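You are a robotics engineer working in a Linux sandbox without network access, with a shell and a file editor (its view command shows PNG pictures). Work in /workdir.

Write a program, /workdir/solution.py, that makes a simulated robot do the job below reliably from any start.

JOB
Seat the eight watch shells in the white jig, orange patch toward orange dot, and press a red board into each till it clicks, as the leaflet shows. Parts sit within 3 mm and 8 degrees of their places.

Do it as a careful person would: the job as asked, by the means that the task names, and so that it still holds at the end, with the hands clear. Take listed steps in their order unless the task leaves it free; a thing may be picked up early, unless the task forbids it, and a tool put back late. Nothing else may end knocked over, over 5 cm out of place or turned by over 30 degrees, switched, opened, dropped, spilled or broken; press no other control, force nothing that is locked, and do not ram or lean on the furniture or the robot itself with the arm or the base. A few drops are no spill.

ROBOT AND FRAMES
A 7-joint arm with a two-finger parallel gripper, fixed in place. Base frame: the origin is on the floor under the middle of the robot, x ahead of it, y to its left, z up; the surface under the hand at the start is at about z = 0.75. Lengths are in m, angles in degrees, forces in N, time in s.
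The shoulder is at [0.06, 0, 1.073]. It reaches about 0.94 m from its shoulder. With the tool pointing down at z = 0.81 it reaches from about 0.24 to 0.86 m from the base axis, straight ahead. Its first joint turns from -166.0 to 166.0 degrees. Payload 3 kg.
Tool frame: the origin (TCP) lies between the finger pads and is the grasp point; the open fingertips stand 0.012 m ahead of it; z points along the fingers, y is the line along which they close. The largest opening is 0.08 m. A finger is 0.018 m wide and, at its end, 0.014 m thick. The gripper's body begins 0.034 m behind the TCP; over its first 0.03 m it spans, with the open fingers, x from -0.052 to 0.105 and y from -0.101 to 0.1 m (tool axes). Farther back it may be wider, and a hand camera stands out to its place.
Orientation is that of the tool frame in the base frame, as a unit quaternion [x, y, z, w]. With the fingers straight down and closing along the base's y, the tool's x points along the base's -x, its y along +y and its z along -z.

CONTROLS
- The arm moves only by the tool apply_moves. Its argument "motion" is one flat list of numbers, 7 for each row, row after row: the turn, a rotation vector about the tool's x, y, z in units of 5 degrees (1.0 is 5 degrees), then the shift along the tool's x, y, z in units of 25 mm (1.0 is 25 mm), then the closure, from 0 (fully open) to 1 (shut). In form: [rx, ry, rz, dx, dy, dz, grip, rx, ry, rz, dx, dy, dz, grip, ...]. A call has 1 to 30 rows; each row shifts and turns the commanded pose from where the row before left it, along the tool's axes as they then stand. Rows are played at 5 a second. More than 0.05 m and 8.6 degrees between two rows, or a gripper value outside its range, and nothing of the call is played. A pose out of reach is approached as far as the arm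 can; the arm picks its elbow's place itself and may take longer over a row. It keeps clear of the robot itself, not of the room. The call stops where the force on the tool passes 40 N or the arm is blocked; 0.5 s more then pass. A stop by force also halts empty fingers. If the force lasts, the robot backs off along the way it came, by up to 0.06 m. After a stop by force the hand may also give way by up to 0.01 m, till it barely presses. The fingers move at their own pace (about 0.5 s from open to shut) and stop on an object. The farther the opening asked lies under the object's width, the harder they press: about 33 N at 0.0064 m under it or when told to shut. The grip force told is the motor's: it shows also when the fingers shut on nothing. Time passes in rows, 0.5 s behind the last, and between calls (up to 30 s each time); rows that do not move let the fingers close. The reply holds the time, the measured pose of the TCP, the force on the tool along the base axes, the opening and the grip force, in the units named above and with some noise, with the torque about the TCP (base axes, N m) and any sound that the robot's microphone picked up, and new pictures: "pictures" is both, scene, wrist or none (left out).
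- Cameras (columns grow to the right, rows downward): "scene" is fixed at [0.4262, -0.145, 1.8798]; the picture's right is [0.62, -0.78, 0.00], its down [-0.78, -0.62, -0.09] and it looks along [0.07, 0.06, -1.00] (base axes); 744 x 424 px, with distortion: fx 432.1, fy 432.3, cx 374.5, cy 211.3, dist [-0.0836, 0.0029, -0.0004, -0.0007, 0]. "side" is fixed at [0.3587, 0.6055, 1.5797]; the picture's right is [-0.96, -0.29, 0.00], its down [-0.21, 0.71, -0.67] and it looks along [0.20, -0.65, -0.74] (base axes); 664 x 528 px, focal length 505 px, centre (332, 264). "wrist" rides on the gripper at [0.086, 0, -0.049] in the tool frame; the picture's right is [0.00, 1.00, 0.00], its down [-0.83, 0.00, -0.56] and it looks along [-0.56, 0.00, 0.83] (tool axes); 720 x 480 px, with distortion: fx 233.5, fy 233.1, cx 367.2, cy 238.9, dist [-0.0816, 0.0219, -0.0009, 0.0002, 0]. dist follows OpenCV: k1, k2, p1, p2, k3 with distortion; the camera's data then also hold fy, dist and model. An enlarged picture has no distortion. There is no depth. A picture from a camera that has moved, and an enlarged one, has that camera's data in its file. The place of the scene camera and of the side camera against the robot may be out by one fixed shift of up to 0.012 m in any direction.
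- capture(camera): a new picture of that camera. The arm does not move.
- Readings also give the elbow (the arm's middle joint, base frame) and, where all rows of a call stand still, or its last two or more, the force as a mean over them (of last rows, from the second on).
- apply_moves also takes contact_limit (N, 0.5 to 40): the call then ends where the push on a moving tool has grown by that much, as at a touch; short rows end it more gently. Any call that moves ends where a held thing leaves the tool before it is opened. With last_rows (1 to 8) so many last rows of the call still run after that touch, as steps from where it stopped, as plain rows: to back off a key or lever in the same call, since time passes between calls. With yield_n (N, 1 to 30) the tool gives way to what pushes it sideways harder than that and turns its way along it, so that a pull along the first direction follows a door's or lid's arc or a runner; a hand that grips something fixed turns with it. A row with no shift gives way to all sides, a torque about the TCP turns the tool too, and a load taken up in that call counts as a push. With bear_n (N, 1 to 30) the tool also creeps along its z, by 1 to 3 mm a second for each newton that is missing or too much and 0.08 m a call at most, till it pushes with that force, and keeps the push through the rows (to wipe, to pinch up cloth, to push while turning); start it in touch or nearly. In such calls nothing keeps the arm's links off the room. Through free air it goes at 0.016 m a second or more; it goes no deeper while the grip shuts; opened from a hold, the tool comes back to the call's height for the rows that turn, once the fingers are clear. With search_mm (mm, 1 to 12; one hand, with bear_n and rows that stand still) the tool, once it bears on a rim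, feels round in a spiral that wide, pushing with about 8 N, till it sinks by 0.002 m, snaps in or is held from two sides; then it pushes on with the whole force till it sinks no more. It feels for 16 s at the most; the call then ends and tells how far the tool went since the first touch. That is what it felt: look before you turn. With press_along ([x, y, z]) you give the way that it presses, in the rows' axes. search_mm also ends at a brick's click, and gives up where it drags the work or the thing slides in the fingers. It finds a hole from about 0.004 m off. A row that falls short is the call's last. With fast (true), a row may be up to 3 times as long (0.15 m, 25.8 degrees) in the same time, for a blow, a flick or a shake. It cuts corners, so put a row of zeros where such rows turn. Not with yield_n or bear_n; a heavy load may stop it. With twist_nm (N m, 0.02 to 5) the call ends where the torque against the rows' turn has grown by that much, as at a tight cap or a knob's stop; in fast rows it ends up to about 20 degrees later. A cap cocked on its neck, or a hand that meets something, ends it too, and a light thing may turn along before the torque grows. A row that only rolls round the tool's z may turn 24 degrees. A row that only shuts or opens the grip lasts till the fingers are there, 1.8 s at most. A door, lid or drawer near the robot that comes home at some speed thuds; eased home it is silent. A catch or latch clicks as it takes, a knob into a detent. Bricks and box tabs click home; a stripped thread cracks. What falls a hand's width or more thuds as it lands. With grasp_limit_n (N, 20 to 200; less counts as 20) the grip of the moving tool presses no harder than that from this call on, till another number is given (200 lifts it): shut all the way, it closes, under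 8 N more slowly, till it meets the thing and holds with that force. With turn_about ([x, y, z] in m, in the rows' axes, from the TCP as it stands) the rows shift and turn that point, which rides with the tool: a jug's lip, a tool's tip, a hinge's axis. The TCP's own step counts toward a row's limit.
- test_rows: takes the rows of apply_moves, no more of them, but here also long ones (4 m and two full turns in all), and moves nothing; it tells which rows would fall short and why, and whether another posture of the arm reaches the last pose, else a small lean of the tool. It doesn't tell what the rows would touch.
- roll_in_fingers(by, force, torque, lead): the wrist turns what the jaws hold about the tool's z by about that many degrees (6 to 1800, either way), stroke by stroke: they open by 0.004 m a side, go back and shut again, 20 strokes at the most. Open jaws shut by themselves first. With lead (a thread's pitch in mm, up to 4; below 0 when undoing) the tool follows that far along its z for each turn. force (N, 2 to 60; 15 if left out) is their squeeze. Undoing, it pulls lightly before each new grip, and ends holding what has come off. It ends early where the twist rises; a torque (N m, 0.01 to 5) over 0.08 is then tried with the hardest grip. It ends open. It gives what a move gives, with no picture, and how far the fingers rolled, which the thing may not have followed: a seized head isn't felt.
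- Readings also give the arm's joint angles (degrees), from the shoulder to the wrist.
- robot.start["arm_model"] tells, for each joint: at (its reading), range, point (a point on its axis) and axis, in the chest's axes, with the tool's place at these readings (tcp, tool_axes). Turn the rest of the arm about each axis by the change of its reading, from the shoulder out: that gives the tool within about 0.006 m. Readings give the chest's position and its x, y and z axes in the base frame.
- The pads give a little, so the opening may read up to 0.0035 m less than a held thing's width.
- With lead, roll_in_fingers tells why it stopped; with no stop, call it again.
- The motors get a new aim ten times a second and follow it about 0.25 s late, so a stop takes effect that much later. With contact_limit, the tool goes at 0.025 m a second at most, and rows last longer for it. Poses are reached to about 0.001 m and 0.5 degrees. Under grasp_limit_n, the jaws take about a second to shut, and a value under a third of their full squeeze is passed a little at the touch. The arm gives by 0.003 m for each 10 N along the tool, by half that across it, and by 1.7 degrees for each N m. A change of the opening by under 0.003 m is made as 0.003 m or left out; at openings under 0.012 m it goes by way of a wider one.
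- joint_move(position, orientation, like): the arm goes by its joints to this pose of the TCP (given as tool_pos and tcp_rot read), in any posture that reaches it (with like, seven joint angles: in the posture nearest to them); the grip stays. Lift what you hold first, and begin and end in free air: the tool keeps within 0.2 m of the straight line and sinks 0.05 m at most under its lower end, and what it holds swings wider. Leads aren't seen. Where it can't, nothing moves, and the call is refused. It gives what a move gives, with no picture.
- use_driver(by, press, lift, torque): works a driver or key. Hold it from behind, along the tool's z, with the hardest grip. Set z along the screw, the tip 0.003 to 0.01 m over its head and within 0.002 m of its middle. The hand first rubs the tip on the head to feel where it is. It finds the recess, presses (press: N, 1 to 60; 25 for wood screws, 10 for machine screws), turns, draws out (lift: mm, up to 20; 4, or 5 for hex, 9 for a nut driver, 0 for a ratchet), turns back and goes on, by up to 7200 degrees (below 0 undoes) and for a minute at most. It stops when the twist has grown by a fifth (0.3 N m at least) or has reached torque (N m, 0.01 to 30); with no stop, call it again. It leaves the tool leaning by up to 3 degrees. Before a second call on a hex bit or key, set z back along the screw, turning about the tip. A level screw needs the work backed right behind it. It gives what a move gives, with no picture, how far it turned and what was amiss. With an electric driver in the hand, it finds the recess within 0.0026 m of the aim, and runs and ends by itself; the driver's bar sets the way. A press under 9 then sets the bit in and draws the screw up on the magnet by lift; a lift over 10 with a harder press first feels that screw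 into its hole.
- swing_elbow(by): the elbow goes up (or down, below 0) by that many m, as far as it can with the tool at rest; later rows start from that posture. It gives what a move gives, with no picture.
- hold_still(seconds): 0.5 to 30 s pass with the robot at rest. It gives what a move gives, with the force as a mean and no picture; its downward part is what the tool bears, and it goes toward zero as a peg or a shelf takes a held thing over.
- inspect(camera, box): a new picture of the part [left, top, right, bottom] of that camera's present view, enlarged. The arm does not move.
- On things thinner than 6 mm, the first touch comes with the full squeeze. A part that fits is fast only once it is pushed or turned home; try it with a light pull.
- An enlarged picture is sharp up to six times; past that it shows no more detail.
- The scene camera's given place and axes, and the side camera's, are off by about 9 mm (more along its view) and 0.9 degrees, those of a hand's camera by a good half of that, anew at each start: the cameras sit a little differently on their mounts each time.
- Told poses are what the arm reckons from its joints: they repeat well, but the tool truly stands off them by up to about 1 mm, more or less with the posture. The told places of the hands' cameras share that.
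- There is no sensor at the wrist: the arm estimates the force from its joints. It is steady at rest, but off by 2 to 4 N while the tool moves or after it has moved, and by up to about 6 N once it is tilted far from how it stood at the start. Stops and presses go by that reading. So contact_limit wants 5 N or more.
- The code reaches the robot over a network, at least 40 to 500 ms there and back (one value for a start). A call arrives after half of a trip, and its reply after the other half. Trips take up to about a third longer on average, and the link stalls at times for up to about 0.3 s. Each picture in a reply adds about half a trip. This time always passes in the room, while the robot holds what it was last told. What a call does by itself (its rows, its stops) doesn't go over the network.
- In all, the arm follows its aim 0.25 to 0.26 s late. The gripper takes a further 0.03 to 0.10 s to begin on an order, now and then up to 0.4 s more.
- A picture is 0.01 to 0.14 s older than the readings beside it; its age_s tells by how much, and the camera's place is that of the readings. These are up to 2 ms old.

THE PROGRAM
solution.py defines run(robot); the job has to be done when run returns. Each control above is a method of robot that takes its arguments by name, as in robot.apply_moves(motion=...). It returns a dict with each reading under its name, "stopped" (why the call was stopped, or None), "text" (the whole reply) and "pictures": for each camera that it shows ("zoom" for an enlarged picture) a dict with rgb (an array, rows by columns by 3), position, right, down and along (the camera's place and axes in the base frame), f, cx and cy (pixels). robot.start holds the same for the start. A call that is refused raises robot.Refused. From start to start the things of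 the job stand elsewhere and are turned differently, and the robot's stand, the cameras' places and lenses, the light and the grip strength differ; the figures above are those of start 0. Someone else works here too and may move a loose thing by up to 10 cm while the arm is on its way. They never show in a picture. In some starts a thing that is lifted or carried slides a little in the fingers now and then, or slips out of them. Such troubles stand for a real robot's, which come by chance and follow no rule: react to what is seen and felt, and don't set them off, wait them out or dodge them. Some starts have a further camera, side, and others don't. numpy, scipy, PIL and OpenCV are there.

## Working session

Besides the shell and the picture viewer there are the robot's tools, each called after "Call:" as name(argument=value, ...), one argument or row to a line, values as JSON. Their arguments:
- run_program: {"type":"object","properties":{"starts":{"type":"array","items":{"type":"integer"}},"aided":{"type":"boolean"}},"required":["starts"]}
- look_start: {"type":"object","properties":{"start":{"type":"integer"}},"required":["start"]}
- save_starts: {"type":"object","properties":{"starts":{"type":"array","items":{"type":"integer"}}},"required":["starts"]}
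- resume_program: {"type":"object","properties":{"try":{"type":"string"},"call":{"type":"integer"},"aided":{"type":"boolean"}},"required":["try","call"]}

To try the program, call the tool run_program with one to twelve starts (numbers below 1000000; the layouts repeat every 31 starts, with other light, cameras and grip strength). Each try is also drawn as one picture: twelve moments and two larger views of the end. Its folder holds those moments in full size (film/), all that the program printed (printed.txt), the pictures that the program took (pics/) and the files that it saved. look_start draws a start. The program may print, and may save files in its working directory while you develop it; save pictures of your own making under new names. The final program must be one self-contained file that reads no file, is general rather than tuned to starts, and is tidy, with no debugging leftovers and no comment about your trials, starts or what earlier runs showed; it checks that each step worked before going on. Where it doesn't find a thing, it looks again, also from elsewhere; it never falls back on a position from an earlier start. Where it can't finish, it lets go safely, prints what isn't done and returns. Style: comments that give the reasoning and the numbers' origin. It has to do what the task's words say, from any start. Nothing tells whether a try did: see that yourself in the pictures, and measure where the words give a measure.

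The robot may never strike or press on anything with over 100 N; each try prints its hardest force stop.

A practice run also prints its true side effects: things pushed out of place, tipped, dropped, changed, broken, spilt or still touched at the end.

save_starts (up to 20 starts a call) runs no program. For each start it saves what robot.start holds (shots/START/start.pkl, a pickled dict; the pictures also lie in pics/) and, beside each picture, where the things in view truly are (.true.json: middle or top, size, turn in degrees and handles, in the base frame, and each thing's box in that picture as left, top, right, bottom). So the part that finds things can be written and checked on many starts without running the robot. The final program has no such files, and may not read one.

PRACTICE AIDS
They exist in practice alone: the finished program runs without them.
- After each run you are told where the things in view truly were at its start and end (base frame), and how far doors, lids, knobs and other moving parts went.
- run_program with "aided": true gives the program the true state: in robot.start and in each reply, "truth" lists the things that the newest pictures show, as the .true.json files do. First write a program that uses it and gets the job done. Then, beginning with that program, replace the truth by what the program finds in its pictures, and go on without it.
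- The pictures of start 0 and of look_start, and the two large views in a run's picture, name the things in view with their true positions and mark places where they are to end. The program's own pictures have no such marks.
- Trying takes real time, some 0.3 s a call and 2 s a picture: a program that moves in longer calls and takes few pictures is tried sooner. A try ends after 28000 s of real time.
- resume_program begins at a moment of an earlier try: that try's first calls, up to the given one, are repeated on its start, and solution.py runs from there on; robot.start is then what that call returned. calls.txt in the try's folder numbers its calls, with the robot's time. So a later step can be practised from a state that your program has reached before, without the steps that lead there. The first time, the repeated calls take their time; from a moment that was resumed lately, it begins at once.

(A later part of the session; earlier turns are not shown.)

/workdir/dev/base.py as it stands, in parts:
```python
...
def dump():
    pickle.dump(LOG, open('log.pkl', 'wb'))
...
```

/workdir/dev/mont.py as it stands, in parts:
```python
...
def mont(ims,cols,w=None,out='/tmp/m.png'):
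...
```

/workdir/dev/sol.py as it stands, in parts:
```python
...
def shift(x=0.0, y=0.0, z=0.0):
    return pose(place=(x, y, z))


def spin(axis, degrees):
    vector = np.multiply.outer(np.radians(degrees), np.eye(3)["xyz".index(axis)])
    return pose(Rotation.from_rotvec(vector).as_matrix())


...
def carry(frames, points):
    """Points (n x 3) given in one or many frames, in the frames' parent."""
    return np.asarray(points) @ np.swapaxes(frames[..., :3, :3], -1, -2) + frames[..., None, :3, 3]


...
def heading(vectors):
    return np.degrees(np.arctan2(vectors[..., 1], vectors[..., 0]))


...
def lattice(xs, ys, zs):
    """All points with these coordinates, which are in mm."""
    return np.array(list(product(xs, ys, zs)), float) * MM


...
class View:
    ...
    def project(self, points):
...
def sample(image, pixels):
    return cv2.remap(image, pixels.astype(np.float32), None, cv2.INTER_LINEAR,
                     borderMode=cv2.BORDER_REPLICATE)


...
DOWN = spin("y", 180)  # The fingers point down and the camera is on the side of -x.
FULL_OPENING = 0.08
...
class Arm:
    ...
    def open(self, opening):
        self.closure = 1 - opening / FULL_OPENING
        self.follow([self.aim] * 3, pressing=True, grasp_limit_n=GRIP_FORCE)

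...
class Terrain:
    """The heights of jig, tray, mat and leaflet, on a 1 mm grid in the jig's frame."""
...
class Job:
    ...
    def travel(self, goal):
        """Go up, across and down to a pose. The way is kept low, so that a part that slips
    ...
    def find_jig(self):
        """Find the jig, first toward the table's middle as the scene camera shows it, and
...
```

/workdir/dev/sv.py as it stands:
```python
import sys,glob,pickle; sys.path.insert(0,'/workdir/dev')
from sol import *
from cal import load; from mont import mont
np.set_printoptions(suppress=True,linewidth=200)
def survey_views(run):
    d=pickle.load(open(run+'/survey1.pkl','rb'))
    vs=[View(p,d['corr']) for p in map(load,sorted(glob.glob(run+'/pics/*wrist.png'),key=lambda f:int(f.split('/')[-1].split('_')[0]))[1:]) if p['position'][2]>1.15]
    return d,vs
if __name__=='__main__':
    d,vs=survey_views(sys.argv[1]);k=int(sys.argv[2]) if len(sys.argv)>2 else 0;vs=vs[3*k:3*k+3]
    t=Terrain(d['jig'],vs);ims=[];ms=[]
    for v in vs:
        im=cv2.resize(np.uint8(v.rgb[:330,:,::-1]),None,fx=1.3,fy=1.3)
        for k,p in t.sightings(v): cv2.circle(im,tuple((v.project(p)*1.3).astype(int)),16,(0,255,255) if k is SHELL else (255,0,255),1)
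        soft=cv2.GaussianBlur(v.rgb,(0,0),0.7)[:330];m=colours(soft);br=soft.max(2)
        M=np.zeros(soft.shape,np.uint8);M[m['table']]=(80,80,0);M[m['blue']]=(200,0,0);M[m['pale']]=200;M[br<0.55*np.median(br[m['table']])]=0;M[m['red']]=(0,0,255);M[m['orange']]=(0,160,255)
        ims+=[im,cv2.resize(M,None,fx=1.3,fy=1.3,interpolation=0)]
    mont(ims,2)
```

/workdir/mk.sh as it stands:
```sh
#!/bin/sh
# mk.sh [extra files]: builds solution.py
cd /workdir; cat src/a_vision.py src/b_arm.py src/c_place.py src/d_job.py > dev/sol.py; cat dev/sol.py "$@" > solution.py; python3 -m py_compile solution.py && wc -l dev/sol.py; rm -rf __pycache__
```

View /tmp/m.png

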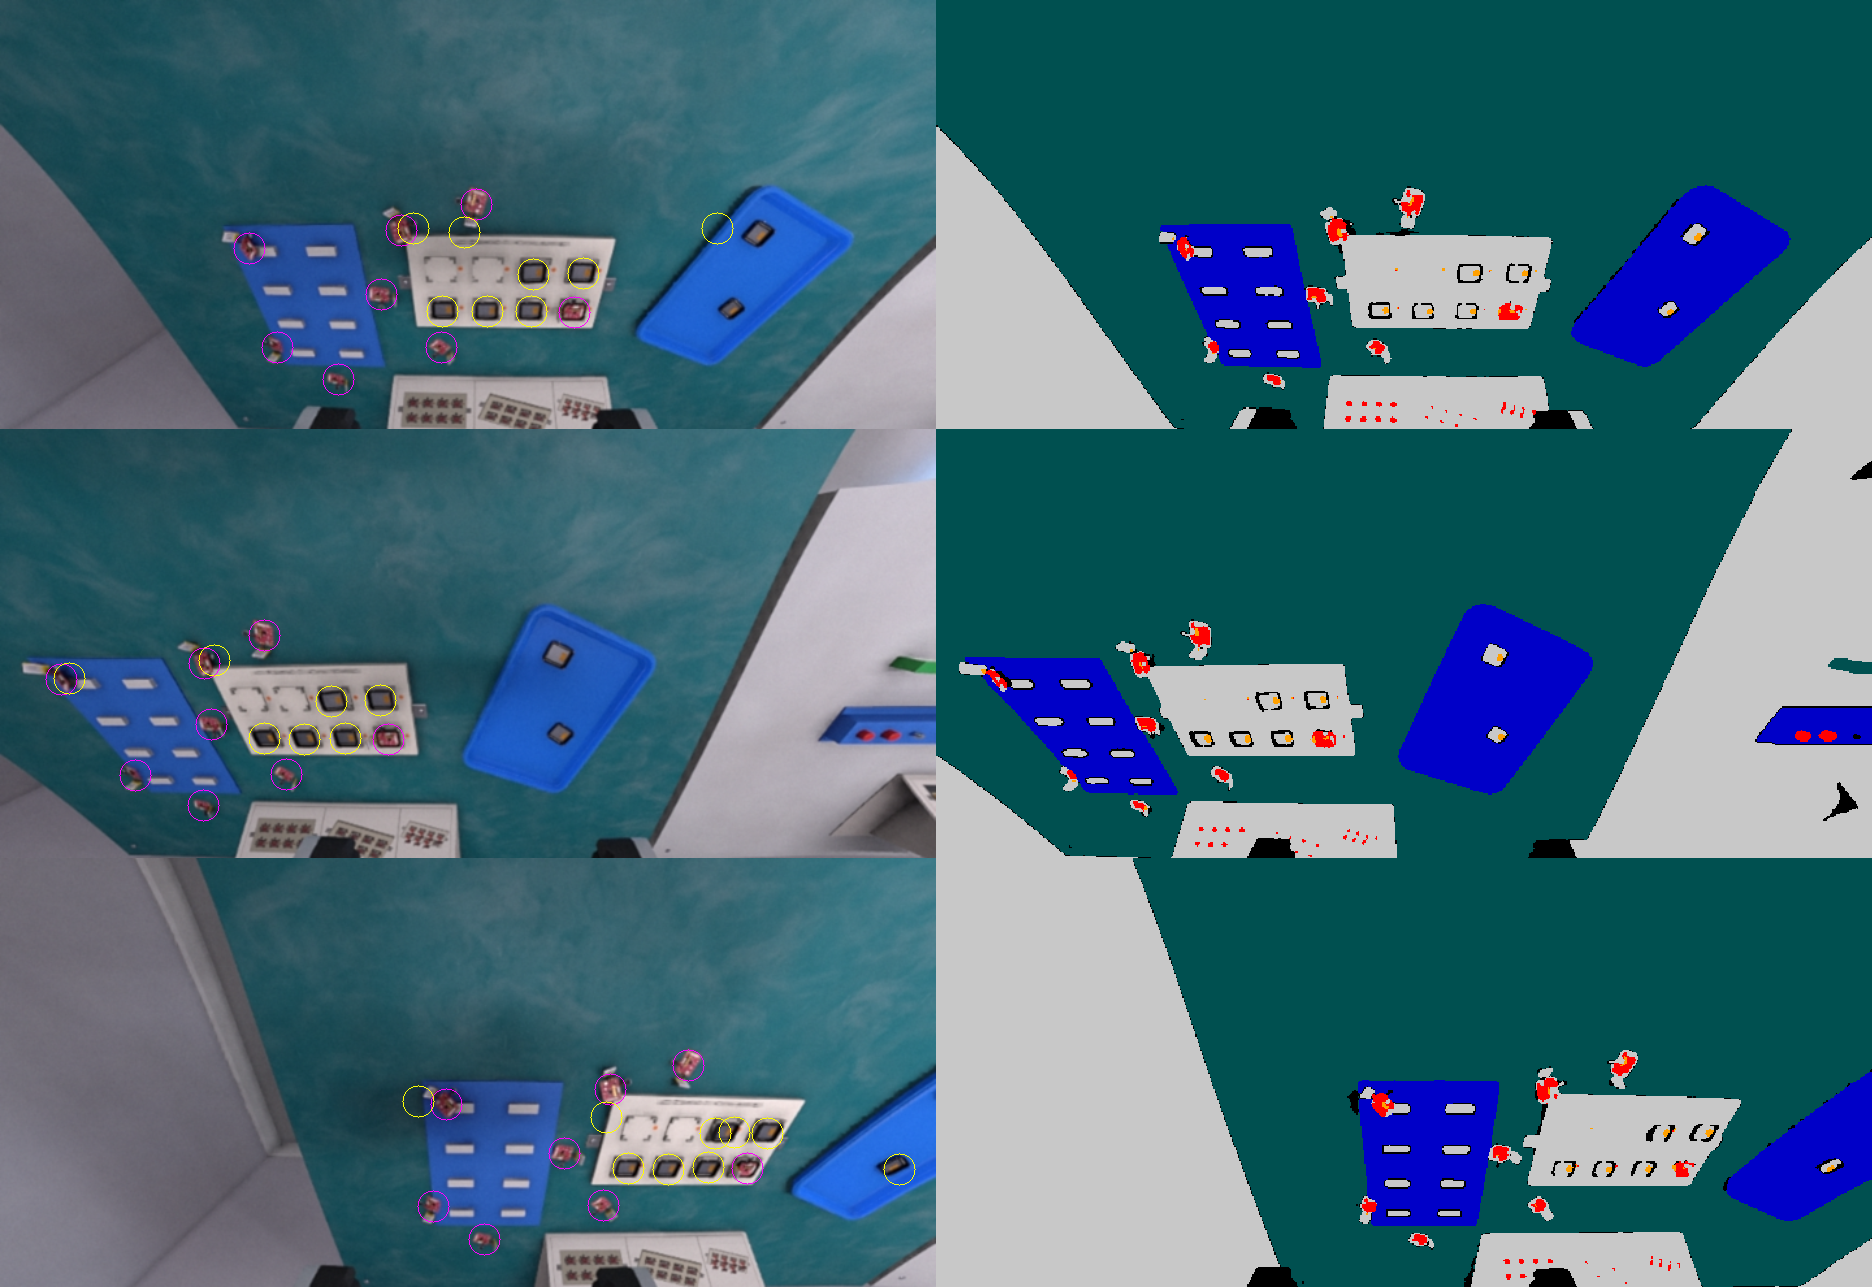

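View /workdir/runs/008_start1/film.png

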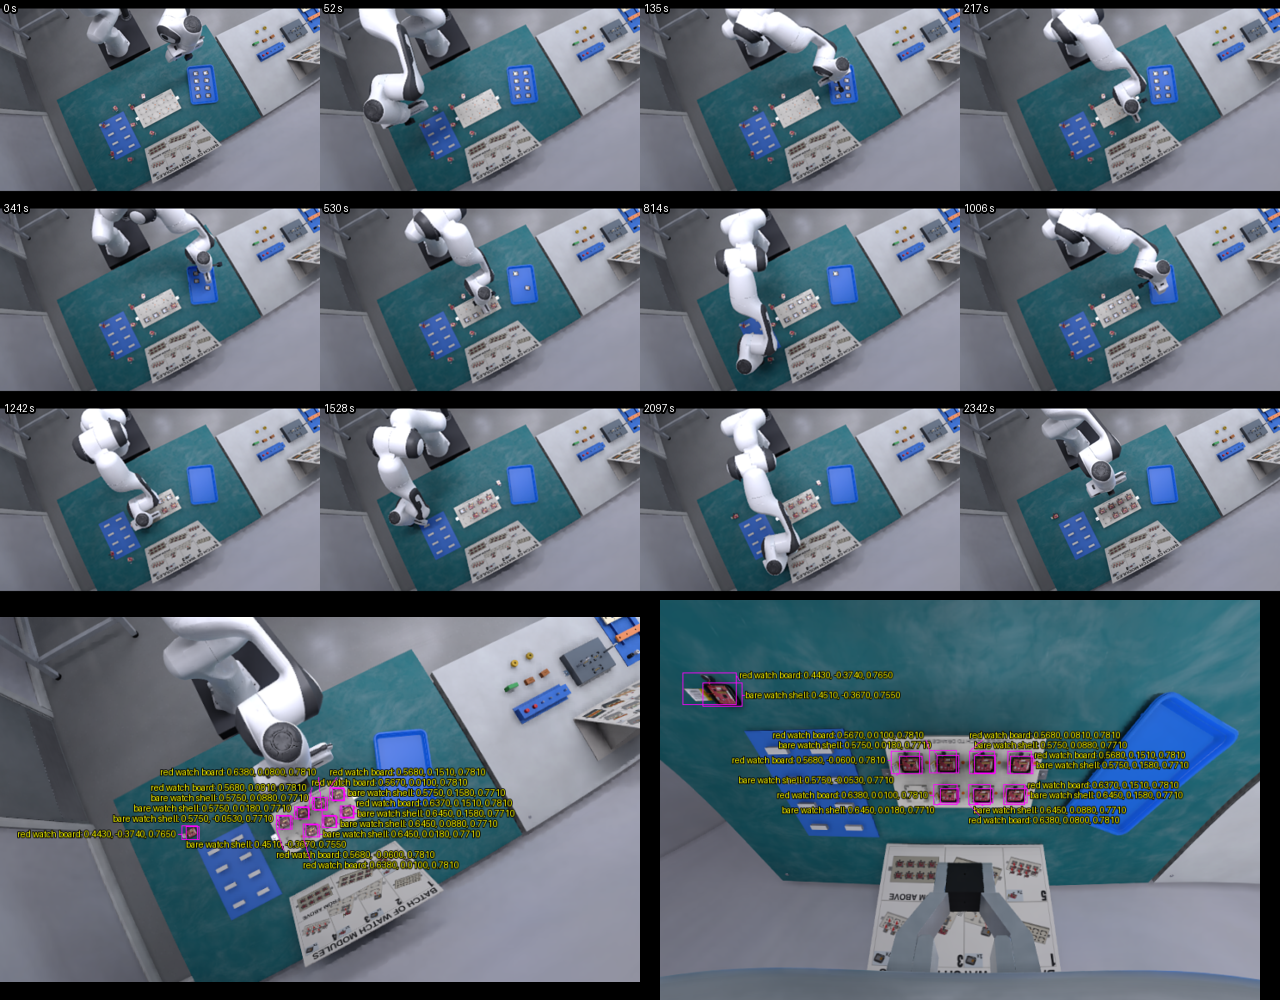

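```bash
cd /workdir && cat > dev/t2.py <<'EOF'

import pickle
def run(robot):
    job = Job(robot)
    job.find_jig()
    job.arm.open(FULL_OPENING)
    truth = {}
    for aside, back in ((0, 0.1), (0.05, 0.15)):
        for x in (0, -0.3, 0.3):
            job.travel(job.jig @ shift(x + aside, -back, 0.36) @ spin("z", 90) @ DOWN)
            r = robot.capture(camera="wrist")
            truth[len(truth)] = r.get("truth")
    pickle.dump(dict(jig=job.jig, corr=job.arm.correction, truth=truth, start=robot.start.get("truth")), open('survey1.pkl', 'wb'))
    print(job.jig[:3, 3], heading(job.jig[:3, 0]))
EOF
./mk.sh dev/t2.py
```

```text
1323 dev/sol.py
```

Call:
run_program(
  starts=[0,2,3,4,5,6,7,8,9,10,11,12],
  aided=true,
)

```text
start 0: the program ran to its end; ended at 70 s after 41 calls; force stops 0; side effects: none; picture: runs/010_start0/film.png
truly, at the start (base frame, m): bare watch shell middle [0.496, 0.304, 0.759], turned -56.0 degrees; bare watch shell middle [0.529, 0.237, 0.759], turned -63.0 degrees; bare watch shell middle [0.546, 0.329, 0.759], turned 106.0 degrees; bare watch shell middle [0.579, 0.263, 0.759], turned -66.0 degrees; bare watch shell middle [0.596, 0.354, 0.759], turned -74.0 degrees; bare watch shell middle [0.629, 0.288, 0.759], turned 120.0 degrees; bare watch shell middle [0.646, 0.379, 0.759], turned -65.0 degrees; bare watch shell middle [0.679, 0.313, 0.759], turned -54.0 degrees; red watch board middle [0.505, -0.211, 0.765], turned -50.0 degrees; red watch board middle [0.659, -0.528, 0.761], turned 76.0 degrees; red watch board middle [0.708, -0.456, 0.766], turned -17.0 degrees; red watch board middle [0.58, -0.423, 0.771], turned 114.0 degrees; red watch board middle [0.639, -0.185, 0.775], turned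 157.0 degrees; red watch board middle [0.552, -0.523, 0.761], turned 18.0 degrees; red watch board middle [0.739, -0.09, 0.761], turned 39.0 degrees; red watch board middle [0.746, -0.268, 0.763], turned 145.0 degrees
truly, at the end (base frame, m): bare watch shell middle [0.496, 0.304, 0.759], turned -56.0 degrees; bare watch shell middle [0.529, 0.237, 0.759], turned -63.0 degrees; bare watch shell middle [0.546, 0.329, 0.759], turned 106.0 degrees; bare watch shell middle [0.579, 0.263, 0.759], turned -66.0 degrees; bare watch shell middle [0.596, 0.354, 0.759], turned -74.0 degrees; bare watch shell middle [0.629, 0.288, 0.759], turned 120.0 degrees; bare watch shell middle [0.646, 0.379, 0.759], turned -65.0 degrees; bare watch shell middle [0.679, 0.313, 0.759], turned -54.0 degrees; red watch board middle [0.505, -0.211, 0.765], turned -50.0 degrees; red watch board middle [0.659, -0.528, 0.761], turned 76.0 degrees; red watch board middle [0.708, -0.456, 0.766], turned -17.0 degrees; red watch board middle [0.58, -0.423, 0.771], turned 114.0 degrees; red watch board middle [0.639, -0.185, 0.775], turned 157.0 degrees; red watch board middle [0.552, -0.523, 0.761], turned 18.0 degrees; red watch board middle [0.739, -0.09, 0.761], turned 39.0 degrees; red watch board middle [0.746, -0.268, 0.763], turned 145.0 degrees
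[ 0.60988664 -0.0465857   0.76203608] -90.268336593036

start 2: the program ran to its end; ended at 64 s after 34 calls; force stops 0; side effects: none; picture: runs/010_start2/film.png
truly, at the start (base frame, m): bare watch shell middle [0.492, 0.37, 0.759], turned -68.0 degrees; bare watch shell middle [0.511, 0.299, 0.759], turned -75.0 degrees; bare watch shell middle [0.546, 0.384, 0.759], turned 94.0 degrees; bare watch shell middle [0.566, 0.313, 0.759], turned -77.0 degrees; bare watch shell middle [0.601, 0.399, 0.759], turned -86.0 degrees; bare watch shell middle [0.62, 0.328, 0.759], turned 109.0 degrees; bare watch shell middle [0.655, 0.413, 0.759], turned -77.0 degrees; bare watch shell middle [0.674, 0.342, 0.759], turned -65.0 degrees; red watch board middle [0.807, -0.421, 0.761], turned 76.0 degrees; red watch board middle [0.529, -0.073, 0.761], turned -155.0 degrees; red watch board middle [0.643, -0.136, 0.762], turned -37.0 degrees; red watch board middle [0.728, -0.165, 0.763], turned -32.0 degrees; red watch board middle [0.558, 0.033, 0.767], turned 30.0 degrees; red watch board middle [0.52, -0.235, 0.761], turned 53.0 degrees; red watch board middle [0.697, -0.328, 0.765], turned -21.0 degrees; red watch board middle [0.676, -0.008, 0.773], turned 157.0 degrees
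truly, at the end (base frame, m): bare watch shell middle [0.492, 0.37, 0.759], turned -68.0 degrees; bare watch shell middle [0.511, 0.299, 0.759], turned -75.0 degrees; bare watch shell middle [0.546, 0.384, 0.759], turned 94.0 degrees; bare watch shell middle [0.566, 0.313, 0.759], turned -77.0 degrees; bare watch shell middle [0.601, 0.399, 0.759], turned -86.0 degrees; bare watch shell middle [0.62, 0.328, 0.759], turned 109.0 degrees; bare watch shell middle [0.655, 0.413, 0.759], turned -77.0 degrees; bare watch shell middle [0.674, 0.342, 0.759], turned -65.0 degrees; red watch board middle [0.807, -0.421, 0.761], turned 76.0 degrees; red watch board middle [0.529, -0.073, 0.761], turned -155.0 degrees; red watch board middle [0.643, -0.136, 0.762], turned -37.0 degrees; red watch board middle [0.728, -0.165, 0.763], turned -32.0 degrees; red watch board middle [0.558, 0.033, 0.767], turned 30.0 degrees; red watch board middle [0.52, -0.235, 0.761], turned 53.0 degrees; red watch board middle [0.697, -0.328, 0.765], turned -21.0 degrees; red watch board middle [0.676, -0.008, 0.773], turned 157.0 degrees
[0.65985295 0.05405007 0.76209279] -90.08510259029708

start 3: the program ran to its end; ended at 68 s after 34 calls; force stops 0; side effects: none; picture: runs/010_start3/film.png
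truly, at the start (base frame, m): bare watch shell middle [0.206, 0.678, 0.759], turned -28.0 degrees; bare watch shell middle [0.266, 0.635, 0.759], turned -35.0 degrees; bare watch shell middle [0.238, 0.724, 0.759], turned 133.0 degrees; bare watch shell middle [0.298, 0.68, 0.759], turned -38.0 degrees; bare watch shell middle [0.271, 0.769, 0.759], turned -47.0 degrees; bare watch shell middle [0.331, 0.726, 0.759], turned 148.0 degrees; bare watch shell middle [0.304, 0.814, 0.759], turned -37.0 degrees; bare watch shell middle [0.364, 0.771, 0.759], turned -26.0 degrees; red watch board middle [0.604, 0.549, 0.761], turned 104.0 degrees; red watch board middle [0.714, 0.053, 0.762], turned -97.0 degrees; red watch board middle [0.91, 0.215, 0.773], turned -101.0 degrees; red watch board middle [0.626, 0.473, 0.774], turned 145.0 degrees; red watch board middle [0.593, 0.276, 0.761], turned -166.0 degrees; red watch board middle [0.665, 0.115, 0.762], turned 127.0 degrees; red watch board middle [0.629, 0.361, 0.773], turned -179.0 degrees; red watch board middle [0.794, 0.298, 0.765], turned 13.0 degrees
truly, at the end (base frame, m): bare watch shell middle [0.206, 0.678, 0.759], turned -28.0 degrees; bare watch shell middle [0.266, 0.635, 0.759], turned -35.0 degrees; bare watch shell middle [0.238, 0.724, 0.759], turned 133.0 degrees; bare watch shell middle [0.298, 0.68, 0.759], turned -38.0 degrees; bare watch shell middle [0.271, 0.769, 0.759], turned -47.0 degrees; bare watch shell middle [0.331, 0.726, 0.759], turned 148.0 degrees; bare watch shell middle [0.304, 0.814, 0.759], turned -37.0 degrees; bare watch shell middle [0.364, 0.771, 0.759], turned -26.0 degrees; red watch board middle [0.604, 0.549, 0.761], turned 104.0 degrees; red watch board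 middle [0.714, 0.053, 0.762], turned -97.0 degrees; red watch board middle [0.91, 0.215, 0.773], turned -101.0 degrees; red watch board middle [0.626, 0.473, 0.774], turned 145.0 degrees; red watch board middle [0.593, 0.276, 0.761], turned -166.0 degrees; red watch board middle [0.665, 0.115, 0.762], turned 127.0 degrees; red watch board middle [0.629, 0.361, 0.773], turned -179.0 degrees; red watch board middle [0.794, 0.298, 0.765], turned 13.0 degrees
[0.53497672 0.4689367  0.76208935] -44.70946926583931

start 4: the program ran to its end; ended at 65 s after 32 calls; force stops 0; side effects: none; picture: runs/010_start4/film.png
truly, at the start (base frame, m): bare watch shell middle [0.449, 0.336, 0.759], turned -70.0 degrees; bare watch shell middle [0.465, 0.264, 0.759], turned -77.0 degrees; bare watch shell middle [0.504, 0.348, 0.759], turned 92.0 degrees; bare watch shell middle [0.52, 0.276, 0.759], turned -80.0 degrees; bare watch shell middle [0.559, 0.36, 0.759], turned -88.0 degrees; bare watch shell middle [0.575, 0.288, 0.759], turned 106.0 degrees; bare watch shell middle [0.613, 0.373, 0.759], turned -79.0 degrees; bare watch shell middle [0.629, 0.3, 0.759], turned -68.0 degrees; red watch board middle [0.422, -0.235, 0.762], turned -67.0 degrees; red watch board middle [0.451, -0.448, 0.765], turned 81.0 degrees; red watch board middle [0.41, -0.314, 0.767], turned -132.0 degrees; red watch board middle [0.533, -0.069, 0.773], turned -54.0 degrees; red watch board middle [0.581, -0.468, 0.761], turned -12.0 degrees; red watch board middle [0.529, -0.335, 0.767], turned 19.0 degrees; red watch board middle [0.719, -0.079, 0.761], turned -38.0 degrees; red watch board middle [0.632, -0.191, 0.761], turned 95.0 degrees
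truly, at the end (base frame, m): bare watch shell middle [0.449, 0.336, 0.759], turned -70.0 degrees; bare watch shell middle [0.465, 0.264, 0.759], turned -77.0 degrees; bare watch shell middle [0.504, 0.348, 0.759], turned 92.0 degrees; bare watch shell middle [0.52, 0.276, 0.759], turned -80.0 degrees; bare watch shell middle [0.559, 0.36, 0.759], turned -88.0 degrees; bare watch shell middle [0.575, 0.288, 0.759], turned 106.0 degrees; bare watch shell middle [0.613, 0.373, 0.759], turned -79.0 degrees; bare watch shell middle [0.629, 0.3, 0.759], turned -68.0 degrees; red watch board middle [0.422, -0.235, 0.762], turned -67.0 degrees; red watch board middle [0.451, -0.448, 0.765], turned 81.0 degrees; red watch board middle [0.41, -0.314, 0.767], turned -132.0 degrees; red watch board middle [0.533, -0.069, 0.773], turned -54.0 degrees; red watch board middle [0.581, -0.468, 0.761], turned -12.0 degrees; red watch board middle [0.529, -0.335, 0.767], turned 19.0 degrees; red watch board middle [0.719, -0.079, 0.761], turned -38.0 degrees; red watch board middle [0.632, -0.191, 0.761], turned 95.0 degrees
[0.60980546 0.00315679 0.76189519] -90.14054216065149

start 5: the program ran to its end; ended at 69 s after 32 calls; force stops 0; side effects: none; picture: runs/010_start5/film.png
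truly, at the start (base frame, m): bare watch shell middle [0.643, 0.394, 0.759], turned -84.0 degrees; bare watch shell middle [0.641, 0.32, 0.759], turned -91.0 degrees; bare watch shell middle [0.699, 0.393, 0.759], turned 78.0 degrees; bare watch shell middle [0.697, 0.319, 0.759], turned -94.0 degrees; bare watch shell middle [0.755, 0.391, 0.759], turned -103.0 degrees; bare watch shell middle [0.753, 0.317, 0.759], turned 92.0 degrees; bare watch shell middle [0.811, 0.389, 0.759], turned -93.0 degrees; bare watch shell middle [0.809, 0.315, 0.759], turned -82.0 degrees; red watch board middle [0.611, -0.168, 0.767], turned -105.0 degrees; red watch board middle [0.528, -0.423, 0.762], turned -136.0 degrees; red watch board middle [0.502, 0.004, 0.761], turned 112.0 degrees; red watch board middle [0.66, -0.466, 0.763], turned -87.0 degrees; red watch board middle [0.674, -0.324, 0.767], turned 130.0 degrees; red watch board middle [0.702, -0.103, 0.765], turned 57.0 degrees; red watch board middle [0.84, -0.438, 0.761], turned 158.0 degrees; red watch board middle [0.746, -0.235, 0.762], turned 108.0 degrees
truly, at the end (base frame, m): bare watch shell middle [0.643, 0.394, 0.759], turned -84.0 degrees; bare watch shell middle [0.641, 0.32, 0.759], turned -91.0 degrees; bare watch shell middle [0.699, 0.393, 0.759], turned 78.0 degrees; bare watch shell middle [0.697, 0.319, 0.759], turned -94.0 degrees; bare watch shell middle [0.755, 0.391, 0.759], turned -103.0 degrees; bare watch shell middle [0.753, 0.317, 0.759], turned 92.0 degrees; bare watch shell middle [0.811, 0.389, 0.759], turned -93.0 degrees; bare watch shell middle [0.809, 0.315, 0.759], turned -82.0 degrees; red watch board middle [0.611, -0.168, 0.767], turned -105.0 degrees; red watch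 board middle [0.528, -0.423, 0.762], turned -136.0 degrees; red watch board middle [0.502, 0.004, 0.761], turned 112.0 degrees; red watch board middle [0.66, -0.466, 0.763], turned -87.0 degrees; red watch board middle [0.674, -0.324, 0.767], turned 130.0 degrees; red watch board middle [0.702, -0.103, 0.765], turned 57.0 degrees; red watch board middle [0.84, -0.438, 0.761], turned 158.0 degrees; red watch board middle [0.746, -0.235, 0.762], turned 108.0 degrees
[0.60994847 0.00284213 0.76193456] -89.66002101663918

start 6: the program ran to its end; ended at 63 s after 32 calls; force stops 0; side effects: none; picture: runs/010_start6/film.png
truly, at the start (base frame, m): bare watch shell middle [0.469, 0.48, 0.759], turned -98.0 degrees; bare watch shell middle [0.449, 0.409, 0.759], turned -105.0 degrees; bare watch shell middle [0.523, 0.465, 0.759], turned 64.0 degrees; bare watch shell middle [0.503, 0.393, 0.759], turned -108.0 degrees; bare watch shell middle [0.577, 0.45, 0.759], turned -117.0 degrees; bare watch shell middle [0.557, 0.378, 0.759], turned 78.0 degrees; bare watch shell middle [0.631, 0.434, 0.759], turned -107.0 degrees; bare watch shell middle [0.611, 0.363, 0.759], turned -96.0 degrees; red watch board middle [0.476, -0.093, 0.761], turned 173.0 degrees; red watch board middle [0.58, -0.42, 0.761], turned 79.0 degrees; red watch board middle [0.678, -0.274, 0.768], turned -129.0 degrees; red watch board middle [0.686, -0.373, 0.762], turned 143.0 degrees; red watch board middle [0.721, -0.024, 0.761], turned -158.0 degrees; red watch board middle [0.557, -0.133, 0.762], turned 63.0 degrees; red watch board middle [0.772, -0.419, 0.761], turned -90.0 degrees; red watch board middle [0.632, -0.094, 0.772], turned -120.0 degrees
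truly, at the end (base frame, m): bare watch shell middle [0.469, 0.48, 0.759], turned -98.0 degrees; bare watch shell middle [0.449, 0.409, 0.759], turned -105.0 degrees; bare watch shell middle [0.523, 0.465, 0.759], turned 64.0 degrees; bare watch shell middle [0.503, 0.393, 0.759], turned -108.0 degrees; bare watch shell middle [0.577, 0.45, 0.759], turned -117.0 degrees; bare watch shell middle [0.557, 0.378, 0.759], turned 78.0 degrees; bare watch shell middle [0.631, 0.434, 0.759], turned -107.0 degrees; bare watch shell middle [0.611, 0.363, 0.759], turned -96.0 degrees; red watch board middle [0.476, -0.093, 0.761], turned 173.0 degrees; red watch board middle [0.58, -0.42, 0.761], turned 79.0 degrees; red watch board middle [0.678, -0.274, 0.768], turned -129.0 degrees; red watch board middle [0.686, -0.373, 0.762], turned 143.0 degrees; red watch board middle [0.721, -0.024, 0.761], turned -158.0 degrees; red watch board middle [0.557, -0.133, 0.762], turned 63.0 degrees; red watch board middle [0.772, -0.419, 0.761], turned -90.0 degrees; red watch board middle [0.632, -0.094, 0.772], turned -120.0 degrees
[0.61051662 0.05404762 0.7620637 ] -90.00906038934855

start 7: the program ran to its end; ended at 75 s after 33 calls; force stops 0; side effects: none; picture: runs/010_start7/film.png
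truly, at the start (base frame, m): bare watch shell middle [0.484, 0.579, 0.759], turned -97.0 degrees; bare watch shell middle [0.465, 0.507, 0.759], turned -104.0 degrees; bare watch shell middle [0.538, 0.564, 0.759], turned 65.0 degrees; bare watch shell middle [0.519, 0.493, 0.759], turned -107.0 degrees; bare watch shell middle [0.592, 0.55, 0.759], turned -116.0 degrees; bare watch shell middle [0.574, 0.479, 0.759], turned 79.0 degrees; bare watch shell middle [0.647, 0.536, 0.759], turned -106.0 degrees; bare watch shell middle [0.628, 0.464, 0.759], turned -95.0 degrees; red watch board middle [0.492, -0.028, 0.761], turned -43.0 degrees; red watch board middle [0.822, -0.214, 0.761], turned 91.0 degrees; red watch board middle [0.827, -0.125, 0.761], turned -100.0 degrees; red watch board middle [0.759, 0.07, 0.761], turned 68.0 degrees; red watch board middle [0.514, -0.221, 0.768], turned -39.0 degrees; red watch board middle [0.742, -0.079, 0.762], turned -109.0 degrees; red watch board middle [0.718, 0.176, 0.761], turned 61.0 degrees; red watch board middle [0.635, -0.119, 0.765], turned -173.0 degrees
truly, at the end (base frame, m): bare watch shell middle [0.484, 0.579, 0.759], turned -97.0 degrees; bare watch shell middle [0.465, 0.507, 0.759], turned -104.0 degrees; bare watch shell middle [0.538, 0.564, 0.759], turned 65.0 degrees; bare watch shell middle [0.519, 0.493, 0.759], turned -107.0 degrees; bare watch shell middle [0.592, 0.55, 0.759], turned -116.0 degrees; bare watch shell middle [0.574, 0.479, 0.759], turned 79.0 degrees; bare watch shell middle [0.647, 0.536, 0.759], turned -106.0 degrees; bare watch shell middle [0.628, 0.464, 0.759], turned -95.0 degrees; red watch board middle [0.492, -0.028, 0.761], turned -43.0 degrees; red watch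 board middle [0.822, -0.214, 0.761], turned 91.0 degrees; red watch board middle [0.827, -0.125, 0.761], turned -100.0 degrees; red watch board middle [0.759, 0.07, 0.761], turned 68.0 degrees; red watch board middle [0.514, -0.221, 0.768], turned -39.0 degrees; red watch board middle [0.742, -0.079, 0.762], turned -109.0 degrees; red watch board middle [0.718, 0.176, 0.761], turned 61.0 degrees; red watch board middle [0.635, -0.119, 0.765], turned -173.0 degrees
[0.610048   0.15269757 0.76204759] -89.93753314860474

start 8: the program ran to its end; ended at 61 s after 32 calls; force stops 0; side effects: none; picture: runs/010_start8/film.png
truly, at the start (base frame, m): bare watch shell middle [0.55, 0.358, 0.759], turned -81.0 degrees; bare watch shell middle [0.553, 0.284, 0.759], turned -88.0 degrees; bare watch shell middle [0.606, 0.36, 0.759], turned 81.0 degrees; bare watch shell middle [0.609, 0.286, 0.759], turned -90.0 degrees; bare watch shell middle [0.662, 0.362, 0.759], turned -99.0 degrees; bare watch shell middle [0.665, 0.288, 0.759], turned 96.0 degrees; bare watch shell middle [0.718, 0.364, 0.759], turned -89.0 degrees; bare watch shell middle [0.721, 0.29, 0.759], turned -78.0 degrees; red watch board middle [0.693, -0.094, 0.772], turned 7.0 degrees; red watch board middle [0.727, -0.163, 0.761], turned -106.0 degrees; red watch board middle [0.636, -0.02, 0.774], turned -4.0 degrees; red watch board middle [0.639, -0.25, 0.773], turned 154.0 degrees; red watch board middle [0.698, -0.406, 0.762], turned 105.0 degrees; red watch board middle [0.893, -0.271, 0.761], turned 153.0 degrees; red watch board middle [0.543, -0.135, 0.761], turned 38.0 degrees; red watch board middle [0.781, -0.035, 0.761], turned -91.0 degrees
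truly, at the end (base frame, m): bare watch shell middle [0.55, 0.358, 0.759], turned -81.0 degrees; bare watch shell middle [0.553, 0.284, 0.759], turned -88.0 degrees; bare watch shell middle [0.606, 0.36, 0.759], turned 81.0 degrees; bare watch shell middle [0.609, 0.286, 0.759], turned -90.0 degrees; bare watch shell middle [0.662, 0.362, 0.759], turned -99.0 degrees; bare watch shell middle [0.665, 0.288, 0.759], turned 96.0 degrees; bare watch shell middle [0.718, 0.364, 0.759], turned -89.0 degrees; bare watch shell middle [0.721, 0.29, 0.759], turned -78.0 degrees; red watch board middle [0.693, -0.094, 0.772], turned 7.0 degrees; red watch board middle [0.727, -0.163, 0.761], turned -106.0 degrees; red watch board middle [0.636, -0.02, 0.774], turned -4.0 degrees; red watch board middle [0.639, -0.25, 0.773], turned 154.0 degrees; red watch board middle [0.698, -0.406, 0.762], turned 105.0 degrees; red watch board middle [0.893, -0.271, 0.761], turned 153.0 degrees; red watch board middle [0.543, -0.135, 0.761], turned 38.0 degrees; red watch board middle [0.781, -0.035, 0.761], turned -91.0 degrees
[0.66016217 0.05337732 0.76263118] -89.98456710321031

start 9: the program ran to its end; ended at 76 s after 34 calls; force stops 0; side effects: none; picture: runs/010_start9/film.png
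truly, at the start (base frame, m): bare watch shell middle [0.471, 0.497, 0.759], turned -55.0 degrees; bare watch shell middle [0.505, 0.431, 0.759], turned -62.0 degrees; bare watch shell middle [0.52, 0.522, 0.759], turned 107.0 degrees; bare watch shell middle [0.554, 0.457, 0.759], turned -65.0 degrees; bare watch shell middle [0.57, 0.548, 0.759], turned -73.0 degrees; bare watch shell middle [0.604, 0.482, 0.759], turned 121.0 degrees; bare watch shell middle [0.62, 0.574, 0.759], turned -64.0 degrees; bare watch shell middle [0.654, 0.508, 0.759], turned -53.0 degrees; red watch board middle [0.733, 0.013, 0.761], turned -128.0 degrees; red watch board middle [0.824, -0.178, 0.769], turned -63.0 degrees; red watch board middle [0.632, -0.132, 0.771], turned -25.0 degrees; red watch board middle [0.644, -0.292, 0.763], turned -94.0 degrees; red watch board middle [0.724, 0.2, 0.761], turned 130.0 degrees; red watch board middle [0.457, -0.033, 0.761], turned 46.0 degrees; red watch board middle [0.46, -0.246, 0.761], turned -89.0 degrees; red watch board middle [0.467, -0.141, 0.761], turned 165.0 degrees
truly, at the end (base frame, m): bare watch shell middle [0.471, 0.497, 0.759], turned -55.0 degrees; bare watch shell middle [0.505, 0.431, 0.759], turned -62.0 degrees; bare watch shell middle [0.52, 0.522, 0.759], turned 107.0 degrees; bare watch shell middle [0.554, 0.457, 0.759], turned -65.0 degrees; bare watch shell middle [0.57, 0.548, 0.759], turned -73.0 degrees; bare watch shell middle [0.604, 0.482, 0.759], turned 121.0 degrees; bare watch shell middle [0.62, 0.574, 0.759], turned -64.0 degrees; bare watch shell middle [0.654, 0.508, 0.759], turned -53.0 degrees; red watch board middle [0.733, 0.013, 0.761], turned -128.0 degrees; red watch board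 middle [0.824, -0.178, 0.769], turned -63.0 degrees; red watch board middle [0.632, -0.132, 0.771], turned -25.0 degrees; red watch board middle [0.644, -0.292, 0.763], turned -94.0 degrees; red watch board middle [0.724, 0.2, 0.761], turned 130.0 degrees; red watch board middle [0.457, -0.033, 0.761], turned 46.0 degrees; red watch board middle [0.46, -0.246, 0.761], turned -89.0 degrees; red watch board middle [0.467, -0.141, 0.761], turned 165.0 degrees
[0.61047444 0.15253628 0.76195458] -90.00992590080041

start 10: the program ran to its end; ended at 74 s after 37 calls; force stops 0; side effects: none; picture: runs/010_start10/film.png
truly, at the start (base frame, m): bare watch shell middle [0.533, 0.548, 0.759], turned -95.0 degrees; bare watch shell middle [0.516, 0.476, 0.759], turned -102.0 degrees; bare watch shell middle [0.587, 0.536, 0.759], turned 67.0 degrees; bare watch shell middle [0.571, 0.464, 0.759], turned -105.0 degrees; bare watch shell middle [0.642, 0.524, 0.759], turned -114.0 degrees; bare watch shell middle [0.626, 0.451, 0.759], turned 81.0 degrees; bare watch shell middle [0.697, 0.511, 0.759], turned -104.0 degrees; bare watch shell middle [0.68, 0.439, 0.759], turned -93.0 degrees; red watch board middle [0.732, -0.219, 0.769], turned -21.0 degrees; red watch board middle [0.441, -0.172, 0.761], turned -19.0 degrees; red watch board middle [0.717, 0.127, 0.761], turned -166.0 degrees; red watch board middle [0.675, -0.3, 0.767], turned -82.0 degrees; red watch board middle [0.706, 0.195, 0.765], turned 6.0 degrees; red watch board middle [0.837, -0.211, 0.764], turned -79.0 degrees; red watch board middle [0.64, 0.0, 0.773], turned 27.0 degrees; red watch board middle [0.465, -0.092, 0.761], turned 67.0 degrees
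truly, at the end (base frame, m): bare watch shell middle [0.533, 0.548, 0.759], turned -95.0 degrees; bare watch shell middle [0.516, 0.476, 0.759], turned -102.0 degrees; bare watch shell middle [0.587, 0.536, 0.759], turned 67.0 degrees; bare watch shell middle [0.571, 0.464, 0.759], turned -105.0 degrees; bare watch shell middle [0.642, 0.524, 0.759], turned -114.0 degrees; bare watch shell middle [0.626, 0.451, 0.759], turned 81.0 degrees; bare watch shell middle [0.697, 0.511, 0.759], turned -104.0 degrees; bare watch shell middle [0.68, 0.439, 0.759], turned -93.0 degrees; red watch board middle [0.732, -0.219, 0.769], turned -21.0 degrees; red watch board middle [0.441, -0.172, 0.761], turned -19.0 degrees; red watch board middle [0.717, 0.127, 0.761], turned -166.0 degrees; red watch board middle [0.675, -0.3, 0.767], turned -82.0 degrees; red watch board middle [0.706, 0.195, 0.765], turned 6.0 degrees; red watch board middle [0.837, -0.211, 0.764], turned -79.0 degrees; red watch board middle [0.64, 0.0, 0.773], turned 27.0 degrees; red watch board middle [0.465, -0.092, 0.761], turned 67.0 degrees
[0.60960774 0.15370772 0.76213603] -90.02359465336318

start 11: the program ran to its end; ended at 74 s after 34 calls; force stops 0; side effects: none; picture: runs/010_start11/film.png
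truly, at the start (base frame, m): bare watch shell middle [0.551, 0.344, 0.759], turned -79.0 degrees; bare watch shell middle [0.555, 0.27, 0.759], turned -86.0 degrees; bare watch shell middle [0.606, 0.348, 0.759], turned 83.0 degrees; bare watch shell middle [0.611, 0.274, 0.759], turned -89.0 degrees; bare watch shell middle [0.662, 0.351, 0.759], turned -97.0 degrees; bare watch shell middle [0.667, 0.277, 0.759], turned 97.0 degrees; bare watch shell middle [0.718, 0.355, 0.759], turned -88.0 degrees; bare watch shell middle [0.723, 0.281, 0.759], turned -77.0 degrees; red watch board middle [0.614, -0.374, 0.769], turned 1.0 degrees; red watch board middle [0.719, -0.462, 0.761], turned 144.0 degrees; red watch board middle [0.852, -0.325, 0.761], turned 74.0 degrees; red watch board middle [0.513, -0.124, 0.767], turned -93.0 degrees; red watch board middle [0.779, -0.319, 0.767], turned 105.0 degrees; red watch board middle [0.444, -0.17, 0.761], turned 29.0 degrees; red watch board middle [0.673, -0.212, 0.773], turned -147.0 degrees; red watch board middle [0.524, -0.37, 0.767], turned 124.0 degrees
truly, at the end (base frame, m): bare watch shell middle [0.551, 0.344, 0.759], turned -79.0 degrees; bare watch shell middle [0.555, 0.27, 0.759], turned -86.0 degrees; bare watch shell middle [0.606, 0.348, 0.759], turned 83.0 degrees; bare watch shell middle [0.611, 0.274, 0.759], turned -89.0 degrees; bare watch shell middle [0.662, 0.351, 0.759], turned -97.0 degrees; bare watch shell middle [0.667, 0.277, 0.759], turned 97.0 degrees; bare watch shell middle [0.718, 0.355, 0.759], turned -88.0 degrees; bare watch shell middle [0.723, 0.281, 0.759], turned -77.0 degrees; red watch board middle [0.614, -0.374, 0.769], turned 1.0 degrees; red watch board middle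 [0.719, -0.462, 0.761], turned 144.0 degrees; red watch board middle [0.852, -0.325, 0.761], turned 74.0 degrees; red watch board middle [0.513, -0.124, 0.767], turned -93.0 degrees; red watch board middle [0.779, -0.319, 0.767], turned 105.0 degrees; red watch board middle [0.444, -0.17, 0.761], turned 29.0 degrees; red watch board middle [0.673, -0.212, 0.773], turned -147.0 degrees; red watch board middle [0.524, -0.37, 0.767], turned 124.0 degrees
[0.61002287 0.00311072 0.76255564] -89.89243092432744

start 12: the program ran to its end; ended at 67 s after 34 calls; force stops 0; side effects: none; picture: runs/010_start12/film.png
truly, at the start (base frame, m): bare watch shell middle [0.454, 0.31, 0.759], turned -86.0 degrees; bare watch shell middle [0.449, 0.236, 0.759], turned -93.0 degrees; bare watch shell middle [0.51, 0.306, 0.759], turned 76.0 degrees; bare watch shell middle [0.505, 0.232, 0.759], turned -96.0 degrees; bare watch shell middle [0.566, 0.303, 0.759], turned -104.0 degrees; bare watch shell middle [0.561, 0.229, 0.759], turned 90.0 degrees; bare watch shell middle [0.622, 0.299, 0.759], turned -95.0 degrees; bare watch shell middle [0.617, 0.226, 0.759], turned -84.0 degrees; red watch board middle [0.482, -0.362, 0.761], turned -91.0 degrees; red watch board middle [0.586, -0.11, 0.773], turned -169.0 degrees; red watch board middle [0.45, -0.058, 0.761], turned -41.0 degrees; red watch board middle [0.739, -0.496, 0.761], turned 3.0 degrees; red watch board middle [0.639, -0.499, 0.762], turned -23.0 degrees; red watch board middle [0.854, -0.324, 0.761], turned -171.0 degrees; red watch board middle [0.828, -0.389, 0.761], turned 75.0 degrees; red watch board middle [0.696, -0.337, 0.773], turned 123.0 degrees
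truly, at the end (base frame, m): bare watch shell middle [0.454, 0.31, 0.759], turned -86.0 degrees; bare watch shell middle [0.449, 0.236, 0.759], turned -93.0 degrees; bare watch shell middle [0.51, 0.306, 0.759], turned 76.0 degrees; bare watch shell middle [0.505, 0.232, 0.759], turned -96.0 degrees; bare watch shell middle [0.566, 0.303, 0.759], turned -104.0 degrees; bare watch shell middle [0.561, 0.229, 0.759], turned 90.0 degrees; bare watch shell middle [0.622, 0.299, 0.759], turned -95.0 degrees; bare watch shell middle [0.617, 0.226, 0.759], turned -84.0 degrees; red watch board middle [0.482, -0.362, 0.761], turned -91.0 degrees; red watch board middle [0.586, -0.11, 0.773], turned -169.0 degrees; red watch board middle [0.45, -0.058, 0.761], turned -41.0 degrees; red watch board middle [0.739, -0.496, 0.761], turned 3.0 degrees; red watch board middle [0.639, -0.499, 0.762], turned -23.0 degrees; red watch board middle [0.854, -0.324, 0.761], turned -171.0 degrees; red watch board middle [0.828, -0.389, 0.761], turned 75.0 degrees; red watch board middle [0.696, -0.337, 0.773], turned 123.0 degrees
[ 0.60964103 -0.04745738  0.76189301] -90.11684984368932
```

```bash
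cd /workdir && cat > /tmp/e1.py <<'EOF'
import sys; sys.path.insert(0,'/workdir/dev')
from sv import *
ims=[]
for s in (0,2,3,4,5,6,7,8,9,10,11,12):
    d,vs=survey_views(f'runs/010_start{s}')
    if s==0: print(d['truth'][0][:1], len(vs))
    v=vs[0]
    g=lattice(np.arange(-600,600,2),np.arange(330,-250,-2),[-4]).reshape(600,-1,3).transpose(1,0,2)
    im=sample(v.rgb,v.project(carry(d['jig'],g)))
    im=np.ascontiguousarray(np.uint8(im[...,::-1])); cv2.putText(im,str(s),(5,20),0,.7,(0,255,255),2)
    t=Terrain(d['jig'],vs[:3]); t2=Terrain(d['jig'],vs[3:6])
    print(s,len(vs),len(t.blue),len(t2.blue),[None if q.leaflet is None else (carry(inv(d['jig']),q.leaflet[:2])[:,:2]*1000).round().tolist() for q in (t,t2)])
    ims.append(im)
mont(ims,3)
EOF
python3 /tmp/e1.py
```

```text
[{'name': 'bare watch shell', 'centre': [0.496, 0.304, 0.759], 'size': [0.039, 0.033, 0.009], 'yaw': -56.0, 'tilt': 0, 'foot_top_z': [0.754, 0.763]}] 6
0 6 2 2 [[[-211.0, 207.0], [219.0, 209.0]], [[-214.0, 211.0], [216.0, 209.0]]]
2 6 2 2 [[[-212.0, 205.0], [218.0, 204.0]], [[-214.0, 205.0], [216.0, 204.0]]]
3 6 2 2 [[[-160.0, 158.0], [270.0, 159.0]], [[-162.0, 156.0], [268.0, 157.0]]]
4 6 2 2 [[[-204.0, 190.0], [226.0, 195.0]], [[-203.0, 189.0], [227.0, 195.0]]]
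5 6 2 2 [[[-195.0, 198.0], [235.0, 202.0]], [[-198.0, 199.0], [232.0, 200.0]]]
6 6 2 2 [[[-211.0, 205.0], [219.0, 207.0]], [[-212.0, 205.0], [218.0, 206.0]]]
7 6 2 2 [[[-198.0, 198.0], [232.0, 196.0]], [[-197.0, 196.0], [233.0, 197.0]]]
8 6 2 2 [[[-175.0, 180.0], [255.0, 197.0]], [[-176.0, 182.0], [254.0, 197.0]]]
9 6 2 2 [[[-211.0, 203.0], [219.0, 205.0]], [[-212.0, 206.0], [218.0, 207.0]]]
10 6 2 2 [[[-204.0, 184.0], [226.0, 192.0]], [[-204.0, 185.0], [226.0, 193.0]]]
11 6 2 2 [[[-212.0, 207.0], [218.0, 207.0]], [[-210.0, 206.0], [220.0, 207.0]]]
12 6 2 2 [[[-211.0, 204.0], [219.0, 207.0]], [[-210.0, 205.0], [220.0, 207.0]]]
```

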